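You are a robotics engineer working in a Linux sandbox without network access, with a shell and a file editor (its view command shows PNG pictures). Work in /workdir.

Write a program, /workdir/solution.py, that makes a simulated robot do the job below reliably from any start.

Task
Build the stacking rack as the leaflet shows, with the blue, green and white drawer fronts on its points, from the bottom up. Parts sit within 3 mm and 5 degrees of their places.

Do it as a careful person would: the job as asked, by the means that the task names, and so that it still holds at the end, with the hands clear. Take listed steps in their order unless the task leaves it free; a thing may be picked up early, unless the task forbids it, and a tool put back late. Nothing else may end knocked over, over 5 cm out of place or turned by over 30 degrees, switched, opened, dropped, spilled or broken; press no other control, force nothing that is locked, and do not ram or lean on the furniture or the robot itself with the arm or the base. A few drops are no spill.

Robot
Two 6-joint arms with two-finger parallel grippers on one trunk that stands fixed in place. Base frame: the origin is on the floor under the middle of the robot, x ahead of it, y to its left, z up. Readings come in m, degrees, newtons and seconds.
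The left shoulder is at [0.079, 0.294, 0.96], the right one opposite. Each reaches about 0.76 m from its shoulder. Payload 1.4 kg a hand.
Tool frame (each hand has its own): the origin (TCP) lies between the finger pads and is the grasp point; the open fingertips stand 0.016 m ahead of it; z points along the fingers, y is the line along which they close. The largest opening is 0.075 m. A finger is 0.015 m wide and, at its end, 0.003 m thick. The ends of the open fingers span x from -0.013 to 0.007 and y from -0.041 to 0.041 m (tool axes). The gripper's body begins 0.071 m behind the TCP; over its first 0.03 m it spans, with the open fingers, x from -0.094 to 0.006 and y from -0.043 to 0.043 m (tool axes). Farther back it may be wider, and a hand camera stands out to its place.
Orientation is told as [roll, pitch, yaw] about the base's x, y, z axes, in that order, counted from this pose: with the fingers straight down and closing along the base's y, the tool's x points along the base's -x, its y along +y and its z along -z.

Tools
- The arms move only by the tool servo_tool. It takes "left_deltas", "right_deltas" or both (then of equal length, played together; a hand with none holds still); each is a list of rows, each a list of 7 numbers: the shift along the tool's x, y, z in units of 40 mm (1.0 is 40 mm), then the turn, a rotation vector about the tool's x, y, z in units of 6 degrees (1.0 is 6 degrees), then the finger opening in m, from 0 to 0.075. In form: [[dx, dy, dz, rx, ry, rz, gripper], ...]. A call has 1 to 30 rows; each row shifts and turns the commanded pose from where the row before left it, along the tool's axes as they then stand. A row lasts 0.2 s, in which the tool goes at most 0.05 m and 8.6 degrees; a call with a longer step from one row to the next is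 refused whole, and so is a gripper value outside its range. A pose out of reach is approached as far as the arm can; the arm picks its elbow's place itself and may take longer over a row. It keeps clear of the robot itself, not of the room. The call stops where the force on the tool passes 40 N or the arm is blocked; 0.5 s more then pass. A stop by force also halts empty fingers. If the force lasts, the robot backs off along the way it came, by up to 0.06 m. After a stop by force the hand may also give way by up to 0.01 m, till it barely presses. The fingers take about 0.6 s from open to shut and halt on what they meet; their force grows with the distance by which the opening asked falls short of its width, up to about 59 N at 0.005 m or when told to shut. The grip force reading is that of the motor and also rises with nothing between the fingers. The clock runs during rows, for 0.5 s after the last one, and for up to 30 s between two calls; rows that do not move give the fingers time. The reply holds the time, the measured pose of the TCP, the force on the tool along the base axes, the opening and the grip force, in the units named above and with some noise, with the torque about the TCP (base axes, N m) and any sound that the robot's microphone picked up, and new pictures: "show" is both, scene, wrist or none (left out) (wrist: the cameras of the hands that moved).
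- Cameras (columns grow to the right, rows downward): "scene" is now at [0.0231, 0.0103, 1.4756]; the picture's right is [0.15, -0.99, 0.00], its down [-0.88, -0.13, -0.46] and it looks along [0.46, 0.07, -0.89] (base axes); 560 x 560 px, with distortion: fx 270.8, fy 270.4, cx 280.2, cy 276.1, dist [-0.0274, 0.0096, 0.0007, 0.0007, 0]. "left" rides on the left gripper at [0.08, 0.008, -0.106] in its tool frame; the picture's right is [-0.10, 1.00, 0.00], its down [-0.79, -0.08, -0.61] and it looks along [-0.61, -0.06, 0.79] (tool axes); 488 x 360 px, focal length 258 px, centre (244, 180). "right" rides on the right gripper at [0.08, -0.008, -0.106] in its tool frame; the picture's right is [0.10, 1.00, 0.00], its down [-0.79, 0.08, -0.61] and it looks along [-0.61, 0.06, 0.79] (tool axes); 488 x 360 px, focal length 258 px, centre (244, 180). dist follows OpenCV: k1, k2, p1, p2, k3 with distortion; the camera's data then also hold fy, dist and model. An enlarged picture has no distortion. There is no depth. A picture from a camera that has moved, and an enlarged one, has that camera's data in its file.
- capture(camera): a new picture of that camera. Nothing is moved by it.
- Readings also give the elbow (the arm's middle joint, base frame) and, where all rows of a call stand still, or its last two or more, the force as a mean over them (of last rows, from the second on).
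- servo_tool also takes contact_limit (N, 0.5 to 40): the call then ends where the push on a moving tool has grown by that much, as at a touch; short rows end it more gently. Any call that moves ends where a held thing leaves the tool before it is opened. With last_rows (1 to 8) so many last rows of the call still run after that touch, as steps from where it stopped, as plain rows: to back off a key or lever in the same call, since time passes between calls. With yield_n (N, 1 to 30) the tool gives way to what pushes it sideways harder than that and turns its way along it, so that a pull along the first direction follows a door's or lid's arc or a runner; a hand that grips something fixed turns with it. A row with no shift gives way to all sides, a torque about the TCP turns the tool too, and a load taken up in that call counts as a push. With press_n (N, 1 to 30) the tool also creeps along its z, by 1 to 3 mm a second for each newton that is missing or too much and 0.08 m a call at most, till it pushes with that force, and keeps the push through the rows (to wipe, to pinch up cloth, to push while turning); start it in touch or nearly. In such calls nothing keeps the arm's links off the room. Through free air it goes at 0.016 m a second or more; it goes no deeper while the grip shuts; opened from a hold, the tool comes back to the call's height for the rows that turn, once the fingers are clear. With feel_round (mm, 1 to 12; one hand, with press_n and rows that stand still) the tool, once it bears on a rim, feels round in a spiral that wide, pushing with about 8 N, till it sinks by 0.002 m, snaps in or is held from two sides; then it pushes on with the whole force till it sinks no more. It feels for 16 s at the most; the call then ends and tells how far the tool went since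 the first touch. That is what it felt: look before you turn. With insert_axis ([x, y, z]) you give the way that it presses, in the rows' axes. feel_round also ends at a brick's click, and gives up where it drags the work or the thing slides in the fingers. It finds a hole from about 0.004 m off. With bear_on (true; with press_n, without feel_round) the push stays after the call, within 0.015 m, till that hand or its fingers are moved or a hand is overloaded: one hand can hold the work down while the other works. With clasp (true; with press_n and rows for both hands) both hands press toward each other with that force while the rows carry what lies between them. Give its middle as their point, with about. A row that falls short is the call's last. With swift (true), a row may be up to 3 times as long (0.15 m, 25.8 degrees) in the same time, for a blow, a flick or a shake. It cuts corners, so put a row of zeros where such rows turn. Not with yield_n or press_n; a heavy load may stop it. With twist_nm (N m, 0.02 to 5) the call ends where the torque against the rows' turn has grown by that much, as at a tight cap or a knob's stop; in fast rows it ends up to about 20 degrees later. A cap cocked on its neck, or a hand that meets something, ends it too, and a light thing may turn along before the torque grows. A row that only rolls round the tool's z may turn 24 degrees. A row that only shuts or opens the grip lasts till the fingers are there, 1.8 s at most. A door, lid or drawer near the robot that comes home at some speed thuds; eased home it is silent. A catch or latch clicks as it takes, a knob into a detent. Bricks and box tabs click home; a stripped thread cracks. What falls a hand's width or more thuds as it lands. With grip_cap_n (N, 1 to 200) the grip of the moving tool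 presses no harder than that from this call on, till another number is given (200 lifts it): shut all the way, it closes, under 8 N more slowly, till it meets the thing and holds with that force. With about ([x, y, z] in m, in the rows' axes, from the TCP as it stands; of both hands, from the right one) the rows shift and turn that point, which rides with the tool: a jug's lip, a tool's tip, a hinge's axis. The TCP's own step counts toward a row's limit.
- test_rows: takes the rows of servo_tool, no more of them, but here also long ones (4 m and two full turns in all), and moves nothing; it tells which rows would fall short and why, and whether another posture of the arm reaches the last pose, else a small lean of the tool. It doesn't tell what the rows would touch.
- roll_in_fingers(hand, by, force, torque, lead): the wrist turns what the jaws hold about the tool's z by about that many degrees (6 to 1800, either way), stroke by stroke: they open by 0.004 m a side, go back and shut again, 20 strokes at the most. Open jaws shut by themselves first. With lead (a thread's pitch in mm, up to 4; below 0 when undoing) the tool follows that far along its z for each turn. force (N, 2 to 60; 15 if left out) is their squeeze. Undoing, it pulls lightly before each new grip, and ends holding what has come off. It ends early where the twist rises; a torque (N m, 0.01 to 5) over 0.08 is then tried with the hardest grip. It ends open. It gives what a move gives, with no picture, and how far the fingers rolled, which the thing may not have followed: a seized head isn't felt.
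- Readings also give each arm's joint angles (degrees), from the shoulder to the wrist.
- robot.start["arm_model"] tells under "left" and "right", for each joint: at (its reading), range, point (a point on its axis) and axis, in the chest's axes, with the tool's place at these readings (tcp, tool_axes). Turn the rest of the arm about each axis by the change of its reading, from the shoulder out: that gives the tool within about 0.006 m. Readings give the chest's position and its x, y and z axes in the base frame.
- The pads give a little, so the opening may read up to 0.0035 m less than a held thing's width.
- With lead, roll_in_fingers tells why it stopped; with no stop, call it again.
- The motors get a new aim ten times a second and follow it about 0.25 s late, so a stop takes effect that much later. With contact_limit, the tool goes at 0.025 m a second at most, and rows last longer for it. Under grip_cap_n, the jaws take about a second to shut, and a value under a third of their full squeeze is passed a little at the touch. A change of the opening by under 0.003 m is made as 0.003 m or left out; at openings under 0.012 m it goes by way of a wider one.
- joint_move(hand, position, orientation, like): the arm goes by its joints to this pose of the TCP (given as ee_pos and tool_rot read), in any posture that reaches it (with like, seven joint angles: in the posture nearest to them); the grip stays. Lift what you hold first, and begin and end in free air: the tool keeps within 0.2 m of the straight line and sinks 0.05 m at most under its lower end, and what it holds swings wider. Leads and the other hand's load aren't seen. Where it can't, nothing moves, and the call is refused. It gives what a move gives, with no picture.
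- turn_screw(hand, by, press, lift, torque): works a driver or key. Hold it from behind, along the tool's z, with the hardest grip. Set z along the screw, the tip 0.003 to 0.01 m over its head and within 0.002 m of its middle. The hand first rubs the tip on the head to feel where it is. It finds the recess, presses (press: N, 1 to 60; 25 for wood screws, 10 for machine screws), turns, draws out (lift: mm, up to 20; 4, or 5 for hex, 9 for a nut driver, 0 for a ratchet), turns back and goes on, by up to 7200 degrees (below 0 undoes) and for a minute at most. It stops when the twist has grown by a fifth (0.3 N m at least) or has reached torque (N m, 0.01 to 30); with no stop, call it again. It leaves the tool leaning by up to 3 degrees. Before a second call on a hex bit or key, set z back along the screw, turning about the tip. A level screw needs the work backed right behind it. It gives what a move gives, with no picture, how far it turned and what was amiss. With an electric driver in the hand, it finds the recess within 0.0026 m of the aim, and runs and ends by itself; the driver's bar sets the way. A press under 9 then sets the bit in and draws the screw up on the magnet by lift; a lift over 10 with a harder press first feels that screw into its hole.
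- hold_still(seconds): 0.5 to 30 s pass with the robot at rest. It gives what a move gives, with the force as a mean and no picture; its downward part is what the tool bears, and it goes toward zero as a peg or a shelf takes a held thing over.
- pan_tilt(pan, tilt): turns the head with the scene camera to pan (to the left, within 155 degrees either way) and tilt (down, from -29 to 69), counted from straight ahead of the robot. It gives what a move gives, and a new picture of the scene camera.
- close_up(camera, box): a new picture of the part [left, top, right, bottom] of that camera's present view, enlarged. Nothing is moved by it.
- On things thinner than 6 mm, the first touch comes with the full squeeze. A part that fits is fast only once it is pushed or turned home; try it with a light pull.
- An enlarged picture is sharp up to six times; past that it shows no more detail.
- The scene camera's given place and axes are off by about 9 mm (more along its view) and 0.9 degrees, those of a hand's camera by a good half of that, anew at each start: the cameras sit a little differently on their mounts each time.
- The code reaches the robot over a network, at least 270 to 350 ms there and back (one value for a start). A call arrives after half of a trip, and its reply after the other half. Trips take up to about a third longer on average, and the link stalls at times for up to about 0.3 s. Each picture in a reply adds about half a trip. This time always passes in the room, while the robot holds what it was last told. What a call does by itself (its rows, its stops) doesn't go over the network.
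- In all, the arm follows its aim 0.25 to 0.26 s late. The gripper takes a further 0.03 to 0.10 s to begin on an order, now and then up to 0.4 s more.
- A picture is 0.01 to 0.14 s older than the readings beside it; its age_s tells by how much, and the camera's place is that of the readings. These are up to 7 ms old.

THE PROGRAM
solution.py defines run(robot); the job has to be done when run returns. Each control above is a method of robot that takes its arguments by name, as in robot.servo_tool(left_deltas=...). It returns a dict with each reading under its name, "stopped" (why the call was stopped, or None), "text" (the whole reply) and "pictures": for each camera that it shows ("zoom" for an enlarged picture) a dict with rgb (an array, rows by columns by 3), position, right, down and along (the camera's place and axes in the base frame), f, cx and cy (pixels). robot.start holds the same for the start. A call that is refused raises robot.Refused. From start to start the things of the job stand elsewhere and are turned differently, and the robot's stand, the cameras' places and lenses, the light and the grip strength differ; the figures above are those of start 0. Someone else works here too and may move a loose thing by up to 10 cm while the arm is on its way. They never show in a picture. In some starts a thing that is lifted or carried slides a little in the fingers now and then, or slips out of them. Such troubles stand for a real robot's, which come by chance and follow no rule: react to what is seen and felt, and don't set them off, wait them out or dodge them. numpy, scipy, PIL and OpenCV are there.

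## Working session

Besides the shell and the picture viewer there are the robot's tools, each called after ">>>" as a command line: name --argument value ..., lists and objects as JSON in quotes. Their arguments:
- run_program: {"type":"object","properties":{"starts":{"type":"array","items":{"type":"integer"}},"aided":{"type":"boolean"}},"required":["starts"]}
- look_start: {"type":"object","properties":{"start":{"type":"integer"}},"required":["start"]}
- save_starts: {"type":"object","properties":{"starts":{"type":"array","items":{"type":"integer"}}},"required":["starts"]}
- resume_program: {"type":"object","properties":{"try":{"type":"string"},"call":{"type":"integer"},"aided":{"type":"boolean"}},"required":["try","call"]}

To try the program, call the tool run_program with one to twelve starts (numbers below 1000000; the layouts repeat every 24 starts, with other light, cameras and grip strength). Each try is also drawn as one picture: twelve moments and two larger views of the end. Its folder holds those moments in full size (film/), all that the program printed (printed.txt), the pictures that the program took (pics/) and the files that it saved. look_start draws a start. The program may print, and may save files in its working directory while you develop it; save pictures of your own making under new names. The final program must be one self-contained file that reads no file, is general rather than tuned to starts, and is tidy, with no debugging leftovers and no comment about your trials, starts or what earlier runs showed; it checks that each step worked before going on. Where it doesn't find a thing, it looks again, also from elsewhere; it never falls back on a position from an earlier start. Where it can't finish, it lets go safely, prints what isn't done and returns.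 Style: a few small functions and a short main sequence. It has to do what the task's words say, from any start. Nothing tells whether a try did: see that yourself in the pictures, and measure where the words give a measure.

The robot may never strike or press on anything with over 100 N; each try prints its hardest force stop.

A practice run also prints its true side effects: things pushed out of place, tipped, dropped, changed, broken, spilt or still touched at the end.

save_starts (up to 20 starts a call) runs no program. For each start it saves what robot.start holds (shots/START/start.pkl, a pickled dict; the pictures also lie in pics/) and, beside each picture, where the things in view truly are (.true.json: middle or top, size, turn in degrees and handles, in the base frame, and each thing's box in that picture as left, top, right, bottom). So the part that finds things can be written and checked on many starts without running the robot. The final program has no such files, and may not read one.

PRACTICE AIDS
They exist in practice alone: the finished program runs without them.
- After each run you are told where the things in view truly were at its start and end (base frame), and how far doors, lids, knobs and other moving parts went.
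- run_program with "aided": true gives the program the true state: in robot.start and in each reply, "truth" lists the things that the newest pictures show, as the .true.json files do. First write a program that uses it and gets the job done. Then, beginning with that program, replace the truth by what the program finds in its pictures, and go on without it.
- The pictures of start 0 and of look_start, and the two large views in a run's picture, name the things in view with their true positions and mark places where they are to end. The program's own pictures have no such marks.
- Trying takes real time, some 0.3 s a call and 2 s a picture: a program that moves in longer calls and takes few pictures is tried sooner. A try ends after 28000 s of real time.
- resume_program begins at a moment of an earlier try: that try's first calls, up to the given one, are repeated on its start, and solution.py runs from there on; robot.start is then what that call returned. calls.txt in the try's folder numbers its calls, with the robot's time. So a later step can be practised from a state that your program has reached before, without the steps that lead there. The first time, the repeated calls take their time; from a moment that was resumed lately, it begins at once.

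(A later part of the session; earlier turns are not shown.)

```bash
cd /workdir; cat src/i_hands.py
```

```text
# ---------------------------------------------------------------- taking and putting

NUDGED = spread(6, 6, 0.2, 0.1, 0.1, 4)
SLID = spread(6, 1.5, 6, 2, 7, 3)
RESTING = spread(1.5, 1.5, 0.1, 0.05, 0.05, 1.5)
UNSURE = spread(1, 1, 3, 1.5, 1.5, 0.7)
RAISED = spread(0.5, 0.5, 6, 2, 2, 0.3)
PINNED = spread(0.35, 0.35, 0.2, 0.15, 0.15, 0.2)
DRAGGED = spread(12, 12, 0.1, 0.05, 0.05, 8)

# Ahead, aside and up: where to aim try by try, and the strokes that rub a tie over its pins.
FEELERS = np.array([[0, 0, 0], [0, 0, 0], [2.5, 0, 0], [0, 2, 0], [0, -2, 0], [-2.5, 0, 0]]) * MM
RUBS = np.array([[0, 0, 0], [4.5, 0, -1], [-5, 0, -2]]) * MM


def approach(arm, tool, height, opening=None):
    """Travels to a place well above the tool pose, and takes a picture there."""
    arm.travel(arm.nearest(shift(z=height) @ tool), opening)
    return arm.picture()


def withdraw(arm, height):
    """Goes straight up, and takes a picture there."""
    arm.rise(height)
    return arm.picture()


def check_place(arm, reply, part, doubt=NUDGED):
    """Looks at a part that is not held, and at everything else in sight."""
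    share = arm.look(reply, {part: part.doubt(doubt)}).get(part, 0)
    if lies_otherwise(arm.world, arm.view(reply), part, share, arm.fingers()):
        raise Trouble(f'the {part.name} lies on another face')
    if share < 0.5:
        part.misses += 2
        raise Trouble(f'the {part.name} is not where it was expected')


def check_hold(arm, reply, target=None):
    """Looks at the held part, which may have slid, and at the part that it is to go onto."""
    part = arm.held
    arm.world.belief.loosen(part, part.carry(spread(0.4, 0.1, 0.4, 0.1, 0.3, 0.15), arm.pose()))
    shares = arm.look(reply, {part: part.carry(SLID, arm.pose())})
    if shares.get(part, 0) < 0.45 or arm.width < 3 * MM:
        raise Trouble(f'the {part.name} has slipped')
    below = [share for other, share in shares.items() if target in (other, other.parent)]
    if isinstance(target, Part) and below and np.mean(below) < 0.5:
        target.misses += 2
        raise Trouble(f'the {target.name} is not where it was expected')


def reach_for(arm, part, entry, opening, tolerance=1.8 * MM):
    """Brings the fingers down to the entry pose on the part."""
    def miss():
        return (arm.pose() - part.pose() @ entry)[:3, 3]

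    check_place(arm, approach(arm, part.pose() @ entry, 0.07, opening), part)
    for learning in (1.0, 0.6, 0.5, 0.5):
        check_place(arm, arm.hover(shift(z=0.022) @ part.pose() @ entry, learning), part)
        if norm(miss()[:2]) < tolerance and abs(miss()[2] - 0.022) < 3 * MM:
            break
    if norm(miss()[:2]) > GAPE / 2:
        raise Trouble(f'the fingers cannot be brought to the {part.name}')
    arm.plumb(part.pose() @ entry, 0.022, 0, 6 * MM)
    if miss()[2] > 1.5 * MM:
        arm.plumb(part.pose() @ entry, 0, -min(miss()[2], 5 * MM), 0.01)


def clasp(hold, part):
    """Shuts the fingers on the part. Gives its pose in the tool's axes."""
    arm = hold.arm
    reach_for(arm, part, hold.entry, hold.span + GAPE)
    sits = invert(arm.pose()) @ part.pose() @ hold.entry @ invert(hold.pose)
    sits[1, 3] = invert(hold.pose)[1, 3]
    arm.grip(0.0)
    if not hold.width - 5 * MM < arm.width < hold.width + 3 * MM:
        arm.grip(hold.span + GAPE)
        raise Trouble(f'the fingers missed the {part.name}')
    return sits


def take(hold, part):
    """Grips the part, lifts it, and checks how it sits in the fingers."""
    arm, sits = hold.arm, clasp(hold, part)
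    part.attach(arm, arm.pose() @ sits, spread(2, 0.7, 2, 1, 1.5, 1.5), arm.pose())
    arm.held = part
    check_hold(arm, withdraw(arm, 0.04))


def misfit(part, seat):
    """How far the part's ends are from the seat: sideways, and in height."""
    misses = part.ends(part.pose()) - part.ends(seat)
    return norm(misses[:, :2]).max(), misses[:, 2].max()


def best_turn(arm, seat, descent):
    """Of the held part's equal poses at the seat, the one that suits the arm best."""
    part, world = arm.held, arm.world
    turns = GRIPS[part.kind].turns
    tools = shift(z=descent.drop) @ seat @ turns @ invert(part.local)
    q = arm.joints(tools)
    room = np.minimum(arm.room(q), arm.room(arm.joints(shift(z=descent.above - descent.drop) @ tools)) + 2 * DEG)
    costs = np.where(room > -2 * DEG, np.exp(-np.maximum(room, -2 * DEG) / (4 * DEG)) * 2, np.inf)
    gaps = world.clearance(arm.balls(q, arm.width + descent.gape), Solids(other.planned() for other in world.known(part)))
    costs += np.where(gaps.min(1) > -2.5 * MM, np.exp(-np.maximum(gaps, 0) / (6 * MM)).mean(1) * 30, np.inf)
    if not np.isfinite(costs.min()):
        raise Trouble(f'the {part.name} cannot be brought to its place as it is held')
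    return turns[costs.argmin()]


def line_up(arm, frame, seat, descent):
    """Holds the part right above the seat, by sight."""
    for learning in (1.0, 0.6, 0.5, 0.4, 0.4, 0.4):
        goal = frame.pose() @ seat @ invert(arm.held.local)
        check_hold(arm, arm.hover(shift(z=descent.above) @ goal, learning), frame)
        aside, height = misfit(arm.held, frame.pose() @ seat)
        if aside < descent.tolerance and abs(height - descent.above) < 3 * MM:
            return
    if aside > descent.tolerance + 4 * MM:
        raise Trouble(f'the {arm.held.name} cannot be lined up')


def sink(arm, frame, aim, seat, descent):
    """Goes down to the aim, and tells whether the part has arrived.

    A tie that comes to rest on top of its pins is rubbed over them till they slip into its holes.
    """
    def arrived():
        aside, height = misfit(arm.held, frame.pose() @ seat)
        return aside < descent.slack and height < descent.limit

    goal, end = frame.pose() @ aim @ invert(arm.held.local), descent.drop - descent.push
    check_hold(arm, arm.plumb(goal, descent.above, end, 3 * MM, show=True))
    strokes = RUBS @ arm.level_axes().T + end * Z
    for a, b in zip(strokes, strokes[1:]):
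        if descent.drop and not arrived():
            check_hold(arm, arm.drive(arm.joints(shift(*np.linspace(a, b, 6)[1:].T) @ goal), show=True))
    return arrived()


def put(arm, frame, seat, descent):
    """Lowers the held part onto a seat that is given in the frame's axes. Gives the seat as it was met.

    Before each try a rail or tie is held off to the outside, where the camera can see the pins.
    """
    part = arm.held
    seat = seat @ best_turn(arm, frame.pose() @ seat, descent)
    outside = shift(*0.025 * unit(seat[:3, 3] * (X + Y)) * (descent.pinned and part.kind != 'post'))
    for feeler in FEELERS * descent.pinned:
        check_hold(arm, approach(arm, frame.pose() @ outside @ seat @ invert(part.local), descent.sight), frame)
        aim = shift(*arm.level_axes() @ feeler @ frame.pose()[:3, :3]) @ seat
        line_up(arm, frame, aim, descent)
        if sink(arm, frame, aim, seat, descent):
            return seat
        check_hold(arm, withdraw(arm, descent.above - misfit(part, frame.pose() @ seat)[1] + 0.01))
        arm.world.belief.loosen(frame, spread(1, 1, 0, 0, 0, 0.5) * isinstance(frame, Part))
    raise Trouble(f'the {part.name} does not go home')


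def release(arm, frame, seat, descent):
    """Opens the fingers, draws them up, and looks for the part at the seat."""
    part = arm.held
    cov, doubt = (RAISED, 4 * UNSURE) if descent.pinned else (RESTING, 4 * RESTING)
    arm.grip(arm.width + max(descent.gape + 2 * MM, 3.5 * MM))
    arm.held = None
    part.attach(frame, frame.pose() @ seat, cov, upright(frame.pose() @ seat))
    check_place(arm, withdraw(arm, 0.055), part, doubt)


def set_down(arm, spot):
    """Puts the held part on the table."""
    table, descent = arm.world.table, DESCENTS['table']
    arm.held.laid = True
    release(arm, table, put(arm, table, invert(table.pose()) @ spot, descent), descent)


def let_go(arm):
    """Lowers the held part onto whatever is under it, and opens the fingers."""
    part = arm.held
    points = apply(shift(z=-np.arange(0, 0.4, 4 * MM)) @ part.pose(), part.shape.edges[:, :3])
    gaps = np.minimum(points[..., 2] - arm.world.table.pose()[2, 3], arm.world.solids(part).distance(points, 0.07))
    depths = np.arange((gaps.min(1) < 0).argmax() + 1) * 4 * MM
    with contextlib.suppress(Trouble):
        arm.drive(arm.nearest(shift(z=-depths) @ arm.pose()))
    arm.grip(arm.width + GAPE)
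    arm.held, part.found = None, False
    arm.rise(0.055)


def press(hold, part, seat):
    """Pushes a part that hangs on its pins down to the seat, with shut fingers."""
    arm = hold.arm
    reach_for(arm, part, hold.entry, 0.0)
    arm.plumb(part.pose() @ hold.entry, 0, -misfit(part, seat)[1] - 12 * MM, 4 * MM)
    part.attach(part.parent, seat, RAISED, seat)
    arm.rise(0.01)
    check_place(arm, withdraw(arm, 0.055), part, 4 * UNSURE)


def topple(hold, part):
    """Pushes over a rail or tie that lies on its side, with shut fingers."""
    arm = hold.arm
    reach_for(arm, part, invert(part.pose()) @ toppling(part)[0] @ hold.pose, 0.0)
    part.found = False
    arm.drive(arm.joints(toppling(part) @ hold.pose))
    arm.rise(0.07)


def drag(hold, part, poses):
    """Slides the part over the table. The joints give under the load, so the aim leads by as much."""
    arm, table = hold.arm, hold.arm.world.table
    tools = poses @ invert(poses[0]) @ part.pose()
    sits = clasp(hold, part)
    way = arm.joints(tools @ invert(sits))
    count = 1 + int(norm((poses[-1] - poses[0])[:3, 3]) / 0.05)
    path = np.concatenate([way[:1], *(np.linspace(a, b, count + 1)[1:] for a, b in zip(way, way[1:])), way[[-1, -1]]])
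    try:
        for a, b in zip(path, path[1:]):
            arm.drive(np.linspace(a, b, 3)[1:])
            arm.lag *= 0.93
            arm.learn(arm.pose(b), 0.7, (0.06, 8 * DEG))
    finally:
        arm.lag = np.zeros(6)
        arm.drive([arm.q])
        pose = arm.pose() @ sits
        pose = table.pose() @ shift(*pose[:2, 3]) @ turn(2, bearing(pose[:, 0]))
        part.attach(table, pose, DRAGGED, pose)
        arm.grip(hold.span + 2 * GAPE)
    arm.rise(0.1)
    part.misses = 2


def pull(arm, rail, point, heading, way):
    """Hooks the held tie over one of the rail's points, and pulls the rail along the way."""
    table = arm.world.table
    hook = put(arm, rail, invert(rail.pose()) @ hook_pose(rail.pose(), point, heading), DESCENTS['hook'])
    tool = shift(z=-2.5 * MM) @ rail.pose() @ hook @ invert(arm.held.local)
    end = trail(rail.pose(), point, way, 0.16)[-1]
    arm.drive(arm.joints(shift(*np.outer(way, np.linspace(0, 1, 2 + int(norm(way) / (6 * MM))))) @ tool))
    rail.attach(table, end, spread(4, 4, 0.1, 0.05, 0.05, 15), upright(end @ shift(*point)))
    rail.misses = 2
    arm.rise(0.055)
```

```bash
cd /workdir; cat src/j_job.py
```

```text
# ---------------------------------------------------------------- the job

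# Postures for learning an arm's errors: turn aside, distance, height, pitch, side tilt, roll.
SIGHTS = [(0, 0.30, 0.24, 0, 0, 0), (-20, 0.38, 0.19, 10, 15, 45), (20, 0.38, 0.19, 10, -15, -45),
          (0, 0.48, 0.17, 25, 0, 0), (0, 0.28, 0.15, 20, 0, 0)]
SURE = 0.7          # the share of a part's edges that has to match for it to be surely in its place
RELAY = ASIDE + 1.5  # the cost of laying a part down and taking it anew
HANDY = 1.2         # the cost of the hardest seat, up to which the base stands well


class Job:
    """Decides what to do next. Each move's method does one thing, and gives True once nothing is left to do."""

    def __init__(self, robot):
        self.robot, self.world, self.head = robot, World(), None
        self.arms = [Arm(robot, self.world, side) for side in ('left', 'right')]
        self.base, self.site = self.world.base, None
        self.groups = leaflet()
        self.steps = list(dict.fromkeys(step for group in self.groups for step in group))
        self.random, self.failed, self.failures = np.random.default_rng(0), False, 0

    # Looking

    def park(self, *but):
        for arm in self.arms:
            if arm not in but and np.abs(arm.q - arm.home).max() > 8 * DEG:
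                arm.travel(arm.home)

    def head_view(self):
        self.park()
        picture = mosaic(self.robot, 'scene', (0, 185, 370), (90, 275), 190, 190)
        self.head = self.head or Frame(self.world.belief, None, camera_pose(picture), spread(9, 9, 15, 1, 1, 1))
        return View(picture, self.head)

    def survey(self, latest=()):
        """Checks the loose and the latest fitted parts with the head, and seeks those that are not in their places."""
        world, view = self.world, self.head_view()
        doubts = {part: part.doubt(4 * UNSURE) for part in world.loose() if part.parent is self.base}
        doubts.update({part: part.doubt(RAISED) for part in latest if not part.slides()})
        shares = world.observe(view, doubts=doubts, limit=2)
        if shares.get(self.base, 1) < SURE:
            detect_rack(world, view)
            shares = world.observe(view, doubts=doubts, limit=2)
        unsure = [part for part in (*world.loose(), *latest) if shares.get(part, 1) < SURE]
        for part in unsure:
            part.found = False
        detect(world, view, LOOKS)
        for part in unsure:
            part.found = part.found or shares[part] > 0.4
            part.step = part.step if part.found else None
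        for part in world.parts:
            part.misses = 0

    def sight(self, arm, ahead, distance, height, pitch, tilt=0, roll=0):
        """Takes the hand to a place over the table, and takes a picture there."""
        pose = (shift(*arm.linkage.hub[:2], self.world.table.pose()[2, 3] + height) @ turn(2, ahead)
                @ shift(distance) @ turn(1, np.pi - pitch * DEG) @ turn(0, tilt * DEG) @ turn(2, roll * DEG))
        self.park(arm)
        return approach(arm, pose, 0)

    def prepare(self):
        """Maps the table, and looks at the parts from several postures, which tells the arms' and cameras' errors."""
        world = self.world
        self.robot.pan_tilt(pan=12, tilt=57)
        view = self.head_view()
        detect(world, view, [name for name in LOOKS if name != 'post'])
        if not world.known():
            raise Trouble('no parts are to be seen')
        for _ in range(3):
            map_table(world, view)
            detect(world, view, LOOKS)
        for arm in self.arms[::-1]:
            places = np.array([part.pose()[:2, 3] for part in world.known()]) - arm.linkage.hub[:2]
            ahead = bearing((places / norm(places)[:, None] ** 4).sum(0))
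            for aside, *posture in SIGHTS:
                arm.look(self.sight(arm, ahead + aside * DEG, *posture), limit=0.7)
        if world.missing():
            self.seek()
        return True

    def seek(self):
        """Looks for the missing parts from elsewhere, with the hands' cameras."""
        for arm, ahead, pitch in itertools.product(self.arms, (-35, 0, 35), (-15, 15)):
            if self.world.missing():
                with contextlib.suppress(Trouble):
                    self.sight(arm, (ahead + self.random.uniform(-12, 12)) * DEG, 0.36, 0.29, pitch)
                    view = View(mosaic(self.robot, arm.side, (0, 240), (0, 130), 248, 183), arm.camera)
                    self.world.observe(view, arm.fingers(), limit=0.7)
                    detect(self.world, view, LOOKS, arm.fingers())

    # Weighing the choices

    def scene(self, part, keep=()):
        """Everything but the part; loose parts can be put aside unless they are to be kept."""
        movable = self.world.loose(part, *keep)
        return Scene(self.world, [other.planned() for other in self.world.known(part, *movable)], movable)

    def rack_pose(self):
        return self.base.pose() if self.site is None else self.site

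    def rack(self, last):
        """The rack as it will stand when that step's turn has come."""
        earlier = self.steps[:self.steps.index(last)]
        return [(self.base.shape, self.rack_pose()), *((SHAPES[step.kind], self.rack_pose() @ step.seat) for step in earlier)]

    def last_step(self, part):
        return [step for step in self.steps if step.name == part.name][-1]

    def picks(self, part, scene, grips=None):
        """The costs of taking the part; after failures they are shuffled a little, so that other ways get tried."""
        costs = grip_costs(self.arms, grips or GRIPS[part.kind], part.pose(), scene, taking=True)
        return costs + 0.6 * min(self.failures, 4) * self.random.random(costs.shape)

    def seat_costs(self, step, scene):
        grips, descent = GRIPS[step.kind], step.descent
        return grip_costs(self.arms, grips, shift(z=descent.drop) @ self.rack_pose() @ step.seat, scene,
                          useful=[np.where(grips.blind, np.inf, 0)] * 2, rise=descent.rise, gape=descent.gape)

    def next_use(self, step):
        """How a part for the step will be taken up: the grips, their costs at the seat, and the rack by then."""
        seats = self.seat_costs(step, Scene(self.world, self.rack(step)))
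        return GRIPS[step.kind], np.minimum(seats.min(1, keepdims=True), ASIDE + 2), self.rack(step)

    def find_spot(self, part, grips, picks, avoid=NO_BALLS, use=None):
        """The best place on the table for the part: the cost of getting it there and onward, the pose, the hold."""
        next_grips, next_costs, rack = use or self.next_use(self.last_step(part))
        others = [other.placed() for other in self.world.known(part)]
        now, later = Scene(self.world, others), Scene(self.world, others + rack)
        rests = [np.eye(4), *TIPPED['post'][:part.kind == 'post' and part.tipped()]]
        spots, gaps = map(np.concatenate, zip(*(free_spots(self.world, part.shape, rest, later.fixed, avoid, self.random)
                                                for rest in rests)))
        risks = 3 * np.exp(-gaps / 0.015) + 2 * np.exp(-self.world.inland[cells(spots[:, :3, 3])] / 0.04)

        def costs(i, now=None, later=None):
            there = grip_costs(self.arms, grips, spots[i], now, useful=picks.min(1)).min(-2, keepdims=True)
            onward = (grip_costs(self.arms, next_grips, spots[i], later, taking=True) + next_costs).min()
            return picks + there + onward + risks[i]

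        rough = np.array([costs(i).min() for i in range(len(spots))])
        best = np.inf, None, None
        for i in np.argsort(rough)[:60]:
            if rough[i] < best[0] - 0.4:
                hold = Hold(self.arms, grips, costs(i, now, later))
                best = min(best, (hold.cost, spots[i], hold), key=lambda option: option[0])
        return best

    def ways_to_pull(self, rail, scene):
        """Ways in which the rail can be pulled toward an arm: cost, arm, point, way, and the ground that it sweeps."""
        for arm, point in itertools.product(self.arms, np.outer(POINTS, X[:2]) * MM):
            out = (rail.pose() @ shift(*point))[:2, 3] - arm.linkage.hub[:2]
            for aside, length in itertools.product(range(-90, 91, 30), (0.05, 0.1, 0.16)) if norm(out) < 0.85 else ():
                way = -length * turn(2, bearing(out) + aside * DEG)[:3, 0]
                poses = np.array([trail(rail.pose(), point, way, slowness)[2::2] for slowness in (0.11, 0.3)])
                swept = ground(rail.shape, poses.reshape(-1, 4, 4), 10 * MM)
                cost = scene.ground_cost(swept) + 5 * length + abs(aside) / 90
                if np.isfinite(cost):
                    cost += np.mean([min(grip_costs(self.arms, GRIPS['rail'], pose, scene, True).min(), 3 * ASIDE)
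                                     for pose in poses[:, -1]])
                    yield cost, arm, point, way, swept

    def plan_pull(self, rail, scene):
        """The best way to rake a rail into reach with a tie."""
        best = Pull(np.inf)
        if rail.kind != 'rail' or rail.tipped():
            return best
        ways = sorted(self.ways_to_pull(rail, scene), key=lambda option: option[0])
        for tie in (part for part in self.world.loose() if part.kind == 'tie'):
            around = self.scene(tie, [rail])
            picks, relay = self.picks(tie, around, RAKES), self.picks(tie, around).min() + RELAY
            rest = Scene(self.world, scene.placed, [part for part in scene.movable if part is not tie])
            for cost, arm, point, way, swept in ways:
                ahead = bearing((rail.pose() @ shift(*point))[:2, 3] - arm.linkage.hub[:2])
                for heading in ahead + np.array([0, -25, 25]) * DEG if cost + min(picks.min(), relay) < best.cost else ():
                    ties = shift(*np.outer(way, np.linspace(0, 1, 5))) @ hook_pose(rail.pose(), point, heading)
                    held = place_balls(ties, tie.shape.ground + [0, 0, 0, 3 * MM]).reshape(-1, 4)
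                    hooks = grip_costs(self.arms, RAKES, ties, rest)[:, :, :1].max(0)
                    hooks[1 - self.arms.index(arm)] = np.inf
                    hold = Hold(self.arms, RAKES, hooks + np.minimum(picks, relay) + cost + rest.ground_cost(held))
                    if hold.cost < best.cost:
                        use = None if (hooks + picks).min() <= hooks.min() + relay else (RAKES, hooks, [])
                        space = np.r_[swept, held, hold.space(ties @ hold.turn)]
                        best = Pull(hold.cost, rail, point, heading, way, tie, hold, space, use)
        return best

    def plan_site(self):
        """The best way to pull the base by a pin to where its seats are in easy reach: cost, path, hold, space."""
        start, scene, grips = self.base.pose(), self.scene(self.base), GRIPS['base']
        ways = np.outer(np.geomspace(0.03, 0.3, 10), turn(2, np.arange(0, 360, 15) * DEG)[:, :3, 0]).reshape(-1, 3)
        picks, best = self.picks(self.base, scene), (np.inf,)
        for pin in np.array(PINS) * MM:
            at_pin = np.where(norm((grips.turns[:, None] @ grips.poses)[..., :2, 3] - pin) < MM, picks, np.inf)
            paths = trail(start, pin, ways, 0.22)
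            costs = np.array([scene.ground_cost(ground(self.base.shape, path[1:], 14 * MM)) for path in paths]) / 2
            free = np.isfinite(costs)
            sites = self.site_costs(paths[free, -2:]).max(1)
            costs[free] += 8 * norm(ways[free]) + 2 * sites + 2 * (sites > HANDY)
            for i in np.argsort(costs)[:30]:
                if costs[i] + at_pin.min() < best[0] - 0.2:
                    along = grip_costs(self.arms, grips, paths[i, 2::3], scene, useful=at_pin.min(1)).max(0)
                    hold = Hold(self.arms, grips, costs[i] + at_pin + along)
                    if hold.cost < best[0]:
                        space = np.r_[hold.space(paths[i]), ground(self.base.shape, paths[i, 1:], 14 * MM)]
                        best = hold.cost, paths[i], hold, space
        return best

    def site_costs(self, sites):
        """How awkward the hardest of the top seats is, for each pose of the base; failing all else, nearer is better."""
        worst = 0
        for step in self.steps[-5:]:
            grips = GRIPS[step.kind]
            easy = np.where((grips.costs < 1.5) & ~grips.blind, 0, np.inf)
            costs = grip_costs(self.arms[:1], grips, sites @ step.seat, useful=[easy], rise=step.descent.above + 8 * MM)
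            worst = np.maximum(worst, (costs + grips.costs).min((-3, -2, -1)))
        return np.minimum(worst, 15 * norm(sites[..., :2, 3] - self.arms[0].linkage.hub[:2]))

    # Moves

    def clear(self, scene, space, keep, avoid=NO_BALLS):
        """Puts aside one of the parts that stand in the space. Gives True if there was none."""
        blockers = scene.blockers(space)
        if blockers:
            part = min(blockers, key=lambda part: self.picks(part, self.scene(part, keep)).min())
            self.put_aside(part, keep, np.r_[avoid, space])
        return not blockers

    def put_aside(self, part, keep=(), avoid=NO_BALLS, use=None):
        scene = self.scene(part, keep)
        picks = self.picks(part, scene)
        if not np.isfinite(picks.min()):
            return self.free([part], keep, avoid)
        cost, spot, hold = self.find_spot(part, GRIPS[part.kind], picks, avoid, use)
        if not np.isfinite(cost):
            raise Trouble(f'there is no room to put the {part.name} aside')
        if self.clear(scene, hold.entry_space(part.pose()), (*keep, part), avoid):
            self.park(hold.arm)
            take(hold, part)
            set_down(hold.arm, spot)

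    def lay_down(self, arm, avoid=NO_BALLS):
        """Puts what the arm holds on the best free spot."""
        part = arm.held
        row = invert(part.local), np.eye(4)[None], arm.width, arm.width, 0.0, False
        picks = np.where([[[other is arm]] for other in self.arms], 0, np.inf)
        cost, spot, _ = self.find_spot(part, Grips(part.kind, len(GRIPS[part.kind].turns), [row]), picks, avoid)
        if not np.isfinite(cost):
            raise Trouble(f'there is no room to put the {part.name} down')
        set_down(arm, spot)

    def free(self, parts, keep=(), avoid=NO_BALLS):
        """Works on one of some parts that cannot be gripped as they lie."""
        tipped = [part for part in parts if part.tipped() and part.kind in ('rail', 'tie')]
        if tipped:
            return self.right(tipped[0], keep, avoid)
        plan = min((self.plan_pull(part, self.scene(part, keep)) for part in parts), key=lambda plan: plan.cost)
        if not np.isfinite(plan.cost):
            raise Trouble(f'a {parts[0].name} is out of reach')
        self.rake(plan, (*keep, plan.rail), avoid)

    def right(self, part, keep, avoid):
        """Pushes over a rail or tie that lies on its side."""
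        scene, poses = self.scene(part, keep), toppling(part)
        start = Scene(self.world, [part.placed()])
        costs = grip_costs(self.arms, PUSHES, poses[::3], scene, True, gape=0).max(0)
        hold = Hold(self.arms, PUSHES, costs + grip_costs(self.arms, PUSHES, poses[0], start, gape=0) / 2)
        if not np.isfinite(hold.cost):
            raise Trouble(f'a {part.name} that lies on its side is out of reach')
        if self.clear(scene, hold.space(poses, 0), (*keep, part), avoid):
            self.park(hold.arm)
            topple(hold, part)

    def rake(self, plan, keep, avoid):
        """Pulls a rail nearer with a tie for a hook, once the tie lies right and nothing is in the way."""
        arm, tie = plan.hold.arm, plan.tie
        if plan.use:
            return self.put_aside(tie, keep, np.r_[avoid, plan.space], plan.use)
        if self.clear(self.scene(tie, keep), np.r_[plan.space, plan.hold.entry_space(tie.pose())], (*keep, tie), avoid):
            self.park(arm)
            take(plan.hold, tie)
            pull(arm, plan.rail, plan.point, plan.heading, plan.way)
            self.lay_down(arm, np.r_[avoid, plan.space])

    def move_base(self):
        """Slides the base to where the arm reaches all of its seats."""
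        self.site = None
        if not self.base.found:
            self.seek()
        if not self.base.found:
            raise Trouble('the base is not to be seen')
        if self.site_costs(self.base.pose()) < HANDY + 0.3:
            return True
        plan = self.plan_site()
        if not np.isfinite(plan[0]):
            raise Trouble('the base cannot be brought into reach')
        _, path, hold, space = plan
        self.site = path[-1]
        if self.clear(self.scene(self.base), space, ()):
            self.park(hold.arm)
            drag(hold, self.base, path)

    def hemmed(self, part):
        """The rack as it will stand by the part's last turn, and whether it will then be hard to grip."""
        scene = Scene(self.world, self.rack(self.last_step(part)))
        return scene, grip_costs(self.arms, GRIPS[part.kind], part.pose(), scene, taking=True).min() > TIGHT

    def rescue(self):
        """Moves a part away that the growing rack would cut off."""
        for part in self.world.loose():
            scene, tight = self.hemmed(part)
            if tight and not part.laid and self.plan_pull(part, scene).cost > 2 * ASIDE:
                return self.put_aside(part)
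        return True

    def fit(self, group):
        """Works toward the group's next step: its front first, then the farthest."""
        left = [step for step in group if not step.done()]
        if not left:
            return self.inspect(group)
        if any(step.kind == 'front' and step.done() and step.offset() > 3.5 * MM for step in group):
            return self.inspect(group[:1]) and False
        if any(self.settle(part, step) for step in left for part in self.world.loose() if part.name == step.name):
            return False
        far = {step: norm((self.base.pose() @ step.seat)[:2, 3] - self.arms[0].linkage.hub[:2]) for step in left}
        step = max(left, key=lambda step: (step.kind == 'front', far[step]))
        stock = [part for part in self.world.loose() if part.name == step.name]
        if not stock:
            self.seek()
            raise Trouble(f'a {step.name} was not to be seen')
        grips, options = GRIPS[step.kind], []
        for part in stock:
            scene = self.scene(part)
            picks, seats = self.picks(part, scene), self.seat_costs(step, scene)
            if not np.isfinite(seats.min()):
                raise Trouble(f'the seat for a {step.name} is out of reach')
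            hold = Hold(self.arms, grips, picks + seats.min(1, keepdims=True))
            cost = min(hold.cost, picks.min() + RELAY) - 2 * self.hemmed(part)[1]
            options.append((cost, part, scene, hold, Hold(self.arms, grips, hold.only(seats)), picks.min()))
        cost, part, scene, hold, seated, pick = min(options, key=lambda option: option[0])
        if not np.isfinite(cost):
            return self.free(stock)
        if hold.cost > pick + RELAY:
            return self.put_aside(part, use=self.next_use(step))
        seat = shift(z=step.descent.drop) @ self.base.pose() @ step.seat
        space = np.r_[hold.entry_space(part.pose()), seated.space(seat, step.descent.gape), ground(part.shape, seat[None], 0)]
        if self.clear(scene, space, (part,)):
            self.park(hold.arm)
            take(hold, part)
            self.mount(hold.arm, step)

    def mount(self, arm, step):
        """Puts the held part on the rack."""
        part = arm.held
        self.world.belief.loosen(self.base, spread(0.4, 0.4, 0, 0, 0, 0.15))
        release(arm, self.base, put(arm, self.base, step.seat, step.descent), step.descent)
        step.tries, step.presses = step.tries + 1, 0
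        if not self.accept(part, step):
            raise Trouble(f'the {part.name} does not sit right')
        self.failures = 0

    def nearest_seat(self, part, step):
        seats = self.base.pose() @ step.seat @ GRIPS[step.kind].turns
        return seats[norm((seats - part.pose())[:, :3, 0]).argmin()]

    def accept(self, part, step):
        """Counts the part as fitted if it sits right."""
        seat = self.nearest_seat(part, step)
        aside, height = misfit(part, seat)
        if aside < 5 * MM and -6 * MM < height < 2.5 * MM and not part.tipped():
            step.part, part.step = part, step
            if step.descent.pinned:
                part.attach(self.base, seat, PINNED, seat)
        return step.done()

    def settle(self, part, step):
        """Attends to a loose part on the step's pins, which may sit right after all or need a push. Gives True if so."""
        if not (step.descent.pinned and part.parent is self.base and not step.done()):
            return False
        if self.accept(part, step):
            return True
        seat = self.nearest_seat(part, step)
        aside, height = misfit(part, seat)
        if part.kind == 'post' or step.presses > 1 or aside > 3 * MM or not 0 < height < step.descent.above - 8 * MM:
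            return False
        hold = Hold(self.arms, PRESSES, self.picks(part, self.scene(part, self.world.parts), PRESSES))
        step.presses += 1
        if np.isfinite(hold.cost):
            self.park(hold.arm)
            press(hold, part, seat)
        return True

    def inspect(self, group):
        """Measures the group's parts with the head. One that is off its seat counts as loose again."""
        for step in group:
            self.world.belief.loosen(step.part, RESTING * (step.kind == 'front'))
        self.survey([step.part for step in group])
        for step in group:
            if not step.sits():
                step.part.step, step.tries = None, step.tries + step.descent.pinned
        return all(step.done() for step in group)

    def recover(self):
        """Frees the hands after a move that failed."""
        for arm in self.arms:
            if arm.held:
                arm.grip(0.0)
            if arm.held and arm.width < 5 * MM:
                arm.held.found, arm.held = False, None
            if np.abs(arm.q - arm.home).max() > 8 * DEG:
                arm.rise(0.04)
            if arm.held:
                self.lay_down(arm)

    def repeat(self, move, *arguments):
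        """Makes the move until nothing is left for it to do; after a failure it frees the hands and looks again."""
        self.failures = 0
        for _ in range(40):
            try:
                if self.failed:
                    self.recover()
                if self.head and (self.failed or any(part.lost() for part in self.world.parts)):
                    self.survey()
                self.failed = False
                if move(*arguments):
                    return
            except (Trouble, self.robot.Refused) as trouble:
                print(f'Trouble: {trouble}.')
                self.failed, self.failures = True, self.failures + 1
                if self.failures > 10:
                    break
        raise Trouble('the work makes no headway')

    def build(self):
        if not any(step.done() for step in self.steps):
            self.repeat(self.move_base)
        for group in self.groups:
            if not all(step.done() for step in group):
                if group is not self.groups[0]:
                    with contextlib.suppress(Trouble):
                        self.repeat(self.rescue)
                self.repeat(self.fit, group)

    def finish(self):
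        """Frees the hands, draws them back, and tells what is not done."""
        if any(arm.held for arm in self.arms):
            with contextlib.suppress(Trouble, self.robot.Refused):
                self.recover()
        with contextlib.suppress(Trouble, self.robot.Refused):
            for arm in self.arms:
                if arm.held:
                    let_go(arm)
            self.park()
        left = [step.name for step in self.steps if not step.done()]
        print('Not fitted: ' + ', '.join(left) + '.' if left else 'The rack is built.')


def run(robot):
    job = Job(robot)
    try:
        job.repeat(job.prepare)
        job.build()
    except Trouble as trouble:
        print(f'Giving up: {trouble}.')
    finally:
        job.finish()
```

```bash
cd /workdir; cat src/c_filter.py src/d_vision.py src/e_world.py
```

```text
# ---------------------------------------------------------------- what is known, and how well

class Belief:
    """The shared covariance of all unknowns; each unknown owns six numbers of it."""

    def __init__(self):
        self.cov = np.zeros((0, 0))
        self.unknowns = []

    def add(self, unknown, cov):
        unknown.belief, unknown.slot = self, slice(len(self.cov), len(self.cov) + 6)
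        self.unknowns.append(unknown)
        self.cov = np.pad(self.cov, (0, 6))
        self.loosen(unknown, cov)

    def loosen(self, unknown, cov, keep=1.0):
        """Keeps a share of what was known of the unknown, and adds doubt."""
        self.cov[unknown.slot] *= keep
        self.cov[:, unknown.slot] *= keep
        self.cov[unknown.slot, unknown.slot] += cov

    def fuse(self, jacobian, information, pull):
        cross = self.cov @ jacobian.T
        gain = cross @ np.linalg.inv(np.eye(6) + information @ jacobian @ cross)
        self.cov -= gain @ information @ cross.T
        self.cov = (self.cov + self.cov.T) / 2
        for unknown in self.unknowns:
            unknown.correct(gain[unknown.slot] @ pull)


class Angles:
    """Six unknown joint errors."""

    def __init__(self, belief, cov):
        self.value = np.zeros(6)
        belief.add(self, cov)

    def correct(self, step):
        self.value = self.value + step


class Frame:
    """An unknown pose, given in its parent's axes."""

    def __init__(self, belief, parent, local, cov):
        self.parent, self.local = parent, local
        belief.add(self, cov)

    def correct(self, step):
        if step.any():
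            self.local = self.local @ from_step(step)

    def pose(self):
        return self.parent.pose() @ self.local if self.parent else self.local

    def jacobian(self):
        """How the unknowns move this frame."""
        out = self.parent.jacobian() if self.parent else np.zeros((6, len(self.belief.cov)))
        out[:, self.slot] += adjoint(self.pose())
        return out

    def carry(self, cov, axes):
        """A covariance that is given at another pose, in this frame's own terms."""
        move = adjoint(invert(self.pose()) @ axes)
        return move @ cov @ move.T

    def attach(self, parent, pose, cov, axes):
        self.parent, self.local = parent, invert(parent.pose()) @ pose
        self.belief.loosen(self, self.carry(cov, axes), keep=0.0)


class Part(Frame):
    """A part of the rack. It is loose, held by an arm, or fitted on the base for a step."""

    def __init__(self, table, name):
        super().__init__(table.belief, table, np.eye(4), np.zeros((6, 6)))
        self.name, self.kind = name, name.split()[-1]
        self.shape = SHAPES[self.kind]
        self.found, self.step, self.misses, self.laid = False, None, 0, False

    def placed(self):
        return self.shape, self.pose()

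    def planned(self):
        """The same, but a fitted part counts as right in its seat; the fingers can nudge it that far."""
        return self.shape, self.parent.pose() @ self.step.seat if self.step else self.pose()

    def ends(self, pose):
        return apply(pose, np.outer([-0.8, 0.8], X) * self.shape.solids[0, 3])

    def tipped(self):
        return bool(self.pose()[2, 2] < 0.5)

    def lost(self):
        return not self.step and (self.misses > 1 or not self.found)

    def slides(self):
        """Whether it lies on something with no pin or finger to hold it."""
        return type(self.parent) in (Frame, Part) and (self.kind == 'front' or not self.step)

    def doubt(self, cov):
        """A covariance that is given in upright axes, in the part's own terms."""
        return self.carry(cov, upright(self.pose()))


class Solids:
    """The solids of some shapes, at their poses."""

    def __init__(self, placed):
        placed = list(placed)
        self.poses = np.array([pose @ shift(*row[:3]) for shape, pose in placed for row in shape.solids]).reshape(-1, 4, 4)
        self.sizes = np.array([row[3:] for shape, _ in placed for row in shape.solids]).reshape(-1, 4)

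    def distance(self, points, limit):
        """Signed distance from each point to the nearest solid, up to the limit."""
        flat = points.reshape(-1, 3)
        best = np.full(len(flat), limit)
        for pose, size in zip(self.poses, self.sizes):
            reach = np.abs(pose[:3, :3]) @ (size[:3] + size[3] * (X + Y)) + limit
            near = np.flatnonzero(np.abs(flat[:, 2] - pose[2, 3]) < reach[2])
            near = near[(np.abs(flat[near, :2] - pose[:2, 3]) < reach[:2]).all(1)]
            if len(near):
                x, y, z = (np.abs((flat[near] - pose[:3, 3]) @ pose[:3, :3]) - size[:3]).T
                best[near] = np.minimum(best[near], corner_distance(corner_distance(x, y) - size[3], z))
        return best.reshape(points.shape[:-1])

    def hide(self, eye, points):
        """Which points lie behind a solid, as seen from the eye."""
        hidden = np.zeros(len(points), bool)
        for pose, size in zip(self.poses, self.sizes):
            start, rays = (eye - pose[:3, 3]) @ pose[:3, :3], (points - eye) @ pose[:3, :3] + 1e-12
            half = size[:3] + size[3] * (X + Y) - 0.8 * MM
            a, b = (-half - start) / rays, (half - start) / rays
            enter, leave = np.minimum(a, b).max(1).clip(0), np.maximum(a, b).min(1).clip(None, 1)
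            hit = enter < leave
            if size[3] and hit.any():
                nearest = np.clip(-(rays[:, :2] @ start[:2]) / norm(rays[:, :2]) ** 2, enter, leave)
                hit &= norm(start[:2] + nearest[:, None] * rays[:, :2]) < half[0]
            hidden |= hit
        return hidden


def corner_distance(a, b):
    return np.hypot(np.maximum(a, 0), np.maximum(b, 0)) + np.minimum(np.maximum(a, b), 0)


# ---------------------------------------------------------------- matching edges

class View:
    """A pinhole picture and the frame of the camera that took it."""

    def __init__(self, picture, camera):
        self.rgb, self.camera, self.f = np.ascontiguousarray(picture['rgb']), camera, picture['f']
        self.centre = np.array([picture['cx'], picture['cy']]) - 0.5
        self.size = np.array(self.rgb.shape[1::-1])
        sample = self.rgb[::4, ::4]
        mix = np.array([[1, 1, 1], [3, 0, -3], [-2, 4, -2]]) / (3 * np.median(sample[sample > 0]))
        self.colour = cv2.transform(self.rgb.astype(np.float32), mix.astype(np.float32))
        self.faint, self.gaps = self.find_edges()

    def find_edges(self):
        """The contrast that counts as an edge, and for eight directions the way to the nearest one."""
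        smooth = cv2.GaussianBlur(self.colour, (0, 0), 0.8)
        dx, dy = (cv2.Sobel(smooth, -1, *order, scale=1 / 8) for order in ((1, 0), (0, 1)))
        xx, yy, xy = (np.einsum('ijk,ijk->ij', a, b) for a, b in ((dx, dx), (dy, dy), (dx, dy)))
        strength, angle = np.sqrt(xx + yy), np.arctan2(2 * xy, xx - yy) / 2
        faint = max(0.012, 2.2 * float(np.percentile(strength[::3, ::3][strength[::3, ::3] > 0], 35)))
        gradient = [(np.minimum(strength / faint, 200) * 100 * f(angle)).astype(np.int16) for f in (np.cos, np.sin)]
        ridge = cv2.Canny(*gradient, 100, 160, L2gradient=True) > 0
        gaps = []
        for direction in np.arange(8) * np.pi / 8:
            along = ridge.copy()
            along[ridge] = np.abs(np.cos(angle[ridge] - direction)) > 0.92
            gap = cv2.distanceTransform((~along).astype(np.uint8), cv2.DIST_L2, 3)
            gaps.append(np.minimum(4 * gap, 255).astype(np.uint8))
        return faint, np.array(gaps)

    def project(self, local):
        """Pixels of points that are given in the camera's axes."""
        return local[..., :2] / np.maximum(local[..., 2:], 1e-3) * self.f + self.centre

    def shows(self, pixels, border=4):
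        return ((pixels > border) & (pixels < self.size - 1 - border)).all(-1)

    def outline(self, shape, pose, solids, balls):
        """Points and tangents, in the shape's axes, of its edges that this view should show."""
        eye = self.camera.pose()
        points, tangents, normal_a, normal_b, radius = np.split(shape.edges, [3, 6, 9, 12], 1)
        sight = (invert(pose) @ eye)[:3, 3] - points
        normals = np.array([normal_a, normal_b])
        widths = (normals * sight).sum(-1) * self.f * 10 * MM / norm(sight) ** 2
        offsets = radius * unit(np.where((widths > 2).all(0)[:, None], normal_a + normal_b, np.cross(tangents, sight)))
        points = points + offsets
        keep = np.where(radius[:, 0], ((normals * offsets).sum(-1) >= 0).all(0), widths.max(0) > 2)
        keep &= ~((widths > 0.4) & (widths < 2)).any(0)
        keep &= norm(np.cross(tangents, unit(sight))) > 0.3
        world = apply(pose, points)
        keep &= self.shows(self.project(apply(invert(eye), world)))
        keep[keep] = ~solids.hide(eye[:3, 3], world[keep])
        if keep.any() and len(balls):
            rays, offsets = world[keep] - eye[:3, 3], balls[:, :3] - eye[:3, 3]
            nearest = np.clip(rays @ offsets.T / norm(rays)[:, None] ** 2, 0, 1)
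            keep[keep] = (norm(nearest[..., None] * rays[:, None] - offsets) > balls[:, 3] + 2 * MM).all(1)
        return points[keep], tangents[keep]

    def linearise(self, pose, points, tangents):
        """Pixels, edge normals, and how a small motion of the pose moves the pixels."""
        relative = invert(self.camera.pose()) @ pose
        local = apply(relative, points)
        lens = np.zeros((len(points), 2, 3))
        lens[:, 0, 0] = lens[:, 1, 1] = 1
        lens[:, :, 2] = -local[:, :2] / local[:, 2:]
        lens = lens * (self.f / local[:, 2, None, None]) @ relative[:3, :3]
        normals = unit(np.einsum('ijk,ik->ij', lens, tangents))[:, ::-1] * [1, -1]
        return self.project(local), normals, np.concatenate([lens, np.cross(points[:, None], lens)], 2)

    def search(self, pose, points, tangents, cov):
        """The motion of the pose, within the covariance, that best lays the points on edges."""
        every = 1 + len(points) // 120
        pixels, normals, slopes = self.linearise(pose, points[::every], tangents[::every])
        root = np.linalg.cholesky(cov + 1e-14 * np.eye(6))
        slopes = slopes @ root
        gram = np.einsum('ijk,ijl->kl', slopes, slopes) / len(slopes)
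        reach = np.sqrt(np.trace(gram))
        if reach < 1.0:
            return np.zeros(6)
        directions = np.round(np.arctan2(normals[:, 1], normals[:, 0]) / np.pi * 8).astype(int) % 8
        random = np.random.default_rng(0)
        tries = random.standard_normal((int(np.clip(200 * reach, 300, 3000)), 6)) * 1.2
        tries[0] = 0
        for blur in np.geomspace(max(reach / 3, 1.2), 1.0, 2 + int(1.5 * np.log2(reach))):
            moved = (pixels + 0.5).astype(np.float32) + (tries @ slopes.reshape(-1, 6).T).reshape(len(tries), -1, 2)
            u, v = (np.clip(moved[..., i], 0, self.size[i] - 1).astype(np.int32) for i in (0, 1))
            closeness = np.exp(-0.5 * (np.arange(256) / 4 / blur) ** 2)
            scores = closeness[self.gaps[directions, v, u]].mean(1) - 0.004 * norm(tries) ** 2
            best = tries[np.argsort(-scores)[:20]]
            scatter = np.linalg.cholesky(np.linalg.inv(4 * np.eye(6) + 4 * gram / blur ** 2))
            tries = np.r_[best, np.repeat(best, 20, 0) + random.standard_normal((400, 6)) @ scatter.T]
        return root @ best[0]

    def nearest_edges(self, pixels, normals, reach):
        """For each pixel, the way along its normal to the best edge; NaN where there is none."""
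        steps = np.arange(-reach - 2.5, reach + 2.6, 0.5)
        spots = (pixels[:, None, None] + steps[:, None, None] * normals[:, None, None]
                 + np.array([-1.2, 0, 1.2])[:, None] * (normals[:, ::-1] * [1, -1])[:, None, None])
        spots = spots.reshape(len(pixels), -1, 2).astype(np.float32)
        profile = cv2.remap(self.colour, spots, None, cv2.INTER_LINEAR, borderMode=cv2.BORDER_REPLICATE)
        profile = profile.reshape(len(pixels), len(steps), 3, 3).mean(2)
        slope = 2 * norm(gaussian_filter1d(profile, 1.4, axis=1, order=1))
        before, here, after = slope[:, :-2], slope[:, 1:-1], slope[:, 2:]
        peaks = (here > before) & (here >= after) & (here > self.faint) & (np.abs(steps[1:-1]) <= reach)
        ways = steps[1:-1] + 0.25 * (before - after) / np.minimum(before - 2 * here + after, -1e-9)
        best = (peaks * here * np.exp(-(steps[1:-1] / reach) ** 2)).argmax(1)
        return np.where(peaks.any(1), ways[np.arange(len(pixels)), best], np.nan)

    def fit(self, pose, points, tangents, cov, search_cov):
        """Fits the pose to the picture: the share of points on edges, the motion, and its evidence."""
        step = self.search(pose, points, tangents, search_cov)
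        for reach, tolerance in ((3, 1.0), (2, 0.6), (2, 0.5)):
            pixels, normals, slopes = self.linearise(pose @ from_step(step), points, tangents)
            misses = self.nearest_edges(pixels, normals, reach)
            matched = np.isfinite(misses)
            slopes = np.einsum('ij,ijk->ik', normals, slopes)[matched]
            wanted = misses[matched] + slopes @ step
            noise = (0.25 ** 2 + (norm(slopes[:, :3]) * 0.15 * MM) ** 2) * max(3, matched.sum() / 12)
            for _ in range(3):
                weights = 1 / noise / (1 + ((wanted - slopes @ step) / tolerance) ** 2)
                information, pull = (slopes.T * weights) @ slopes, (slopes.T * weights) @ wanted
                step = cov @ np.linalg.solve(np.eye(6) + information @ cov, pull)
        share = np.exp(-0.5 * (wanted - slopes @ step) ** 2).sum() / len(points)
        return share, step, information, pull


# ---------------------------------------------------------------- the table and what is on it

FRONTS = ['blue front', 'green front', 'white front']
STOCK = ['base', *FRONTS, *['tie'] * 2, *['rail'] * 6, *['post'] * 8]
NO_BALLS = np.zeros((0, 4))
BRUSHED = spread(1.8, 1.8, 0, 0, 0, 0.8)
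DRIFT = np.diag((np.array([0.15, 0.15, 0.2, 0.25, 0.25, 0.25]) * DEG) ** 2)     # of the joints' errors with posture
CELL = 3 * MM
GRID = np.stack(np.meshgrid(np.arange(0.12, 0.98, CELL), np.arange(-0.75, 1.1, CELL), indexing='ij'), -1)


def cells(points):
    """Index of the grid cells under the points."""
    index = np.round((points[..., :2] - GRID[0, 0]) / CELL).astype(int)
    return tuple(np.moveaxis(np.clip(index, 0, np.array(GRID.shape[:2]) - 1), -1, 0))


class World:
    """The parts, and the work of keeping their poses in step with the pictures."""

    def __init__(self):
        self.belief = Belief()
        self.table = Frame(self.belief, None, shift(z=0.74), spread(0, 0, 10, 0, 0, 0))
        self.parts = [Part(self.table, name) for name in STOCK]
        self.base = self.parts[0]
        self.inland = self.leeway = np.ones(GRID.shape[:2], np.float32)

    def known(self, *but):
        return [part for part in self.parts if part.found and part not in but]

    def missing(self):
        return [part for part in self.parts if not part.found]

    def loose(self, *but):
        return [part for part in self.known(self.base, *but) if not part.step]

    def solids(self, *but):
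        return Solids(part.placed() for part in self.known(*but))

    def clearance(self, balls, solids):
        """The gap around each ball: to the table, to the solids, and to tall strange things."""
        centres, radii = balls[..., :3], balls[..., 3]
        height = centres[..., 2] - self.table.pose()[2, 3]
        strange = np.hypot(self.leeway[cells(centres)] - 8 * MM, np.maximum(height - 0.35, 0))
        return np.minimum(np.minimum(height, strange), solids.distance(centres, 0.07)) - radii

    def brush(self, balls):
        """Allows for a small shift of each part that the balls may have touched."""
        for part in filter(Part.slides, self.known(self.base)):
            if (Solids([part.placed()]).distance(balls[:, :3], 0.07) - balls[:, 3]).min() < 1.5 * MM:
                self.belief.loosen(part, part.doubt(BRUSHED))

    def relation(self, view, part):
        """Jacobian and covariance of the part's pose as the camera sees it."""
        jacobian = adjoint(invert(part.pose())) @ (part.jacobian() - view.camera.jacobian())
        return jacobian, jacobian @ self.belief.cov @ jacobian.T

    def register(self, view, outlines, unknown, doubt):
        """Aligns the given parts roughly, all at once. If that goes badly, the unknown may be off by the doubt."""
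        if sum(len(points) for points, _ in outlines.values()) < 40:
            return
        lead = min(outlines, key=lambda part: np.trace(self.relation(view, part)[1][:3, :3]))
        moves = {part: invert(lead.pose()) @ part.pose() for part in outlines}
        points = np.concatenate([apply(moves[part], outlines[part][0]) for part in outlines])
        tangents = np.concatenate([outlines[part][1] @ moves[part][:3, :3].T for part in outlines])
        every = 1 + len(points) // 400
        outline = lead.pose(), points[::every], tangents[::every]
        jacobian, cov = self.relation(view, lead)
        share, step = view.fit(*outline, cov, cov)[:2]
        if share < 0.8 and doubt.any():
            cov = cov + jacobian[:, unknown.slot] @ doubt @ jacobian[:, unknown.slot].T
            wide = view.fit(*outline, cov, cov)
            if wide[0] > max(share + 0.05, 0.55):
                self.belief.loosen(unknown, doubt)
                step = wide[1]
        slopes = view.linearise(*outline)[2]
        gram = np.einsum('ijk,ijl->kl', slopes, slopes) / len(slopes)
        self.belief.fuse(jacobian, gram, gram @ step)

    def align(self, view, part, outline, doubt=None, near=False):
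        """Fits one part; if that goes badly, it is sought as far off as the doubt. Gives the share that matched."""
        jacobian, cov = self.relation(view, part)
        share, _, information, pull = view.fit(part.pose(), *outline, cov, spread(2, 2, 2, 1, 1, 1) if near else cov)
        if doubt is None and not near and part.slides() and part is not self.base and len(outline[0]) >= 40:
            doubt = part.doubt(3 * BRUSHED)
        if doubt is not None and share < 0.88:
            wide = view.fit(part.pose(), *outline, cov + doubt, cov + doubt)
            if wide[0] > max(share + 0.08, 0.55):
                self.belief.loosen(part, doubt)
                share, _, information, pull = wide
        if share > 0.4:
            self.belief.fuse(jacobian, information, pull)
        return share

    def observe(self, view, balls=NO_BALLS, doubts=(), limit=0.5):
        """Updates everything from one picture. Gives the matched share of each part in sight."""
        def outlines(parts):
            solids = self.solids()
            drawn = {part: view.outline(*part.placed(), solids, balls) for part in parts}
            return {part: outline for part, outline in drawn.items() if len(outline[0]) >= 14}

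        near = [part for part in self.known() if norm((part.pose() - view.camera.pose())[:3, 3]) < limit]
        resting = outlines(part for part in near if part.parent in (self.table, self.base))
        rack = {part: outline for part, outline in resting.items() if part is self.base or not part.slides()}
        arm = view.camera.parent
        self.register(view, resting, *(arm.drift, 8 * DRIFT) if arm else (view.camera, 0 * DRIFT))
        self.register(view, rack, self.base, 3 * BRUSHED)
        seen = outlines(near)
        order = sorted(seen, key=lambda part: (part in doubts, -len(seen[part][0])))
        shares = {part: self.align(view, part, seen[part], dict(doubts).get(part)) for part in order}
        for part, share in shares.items():
            part.misses = 0 if share > 0.45 else part.misses + (share < 0.3 and len(seen[part][0]) >= 40)
        return shares
```

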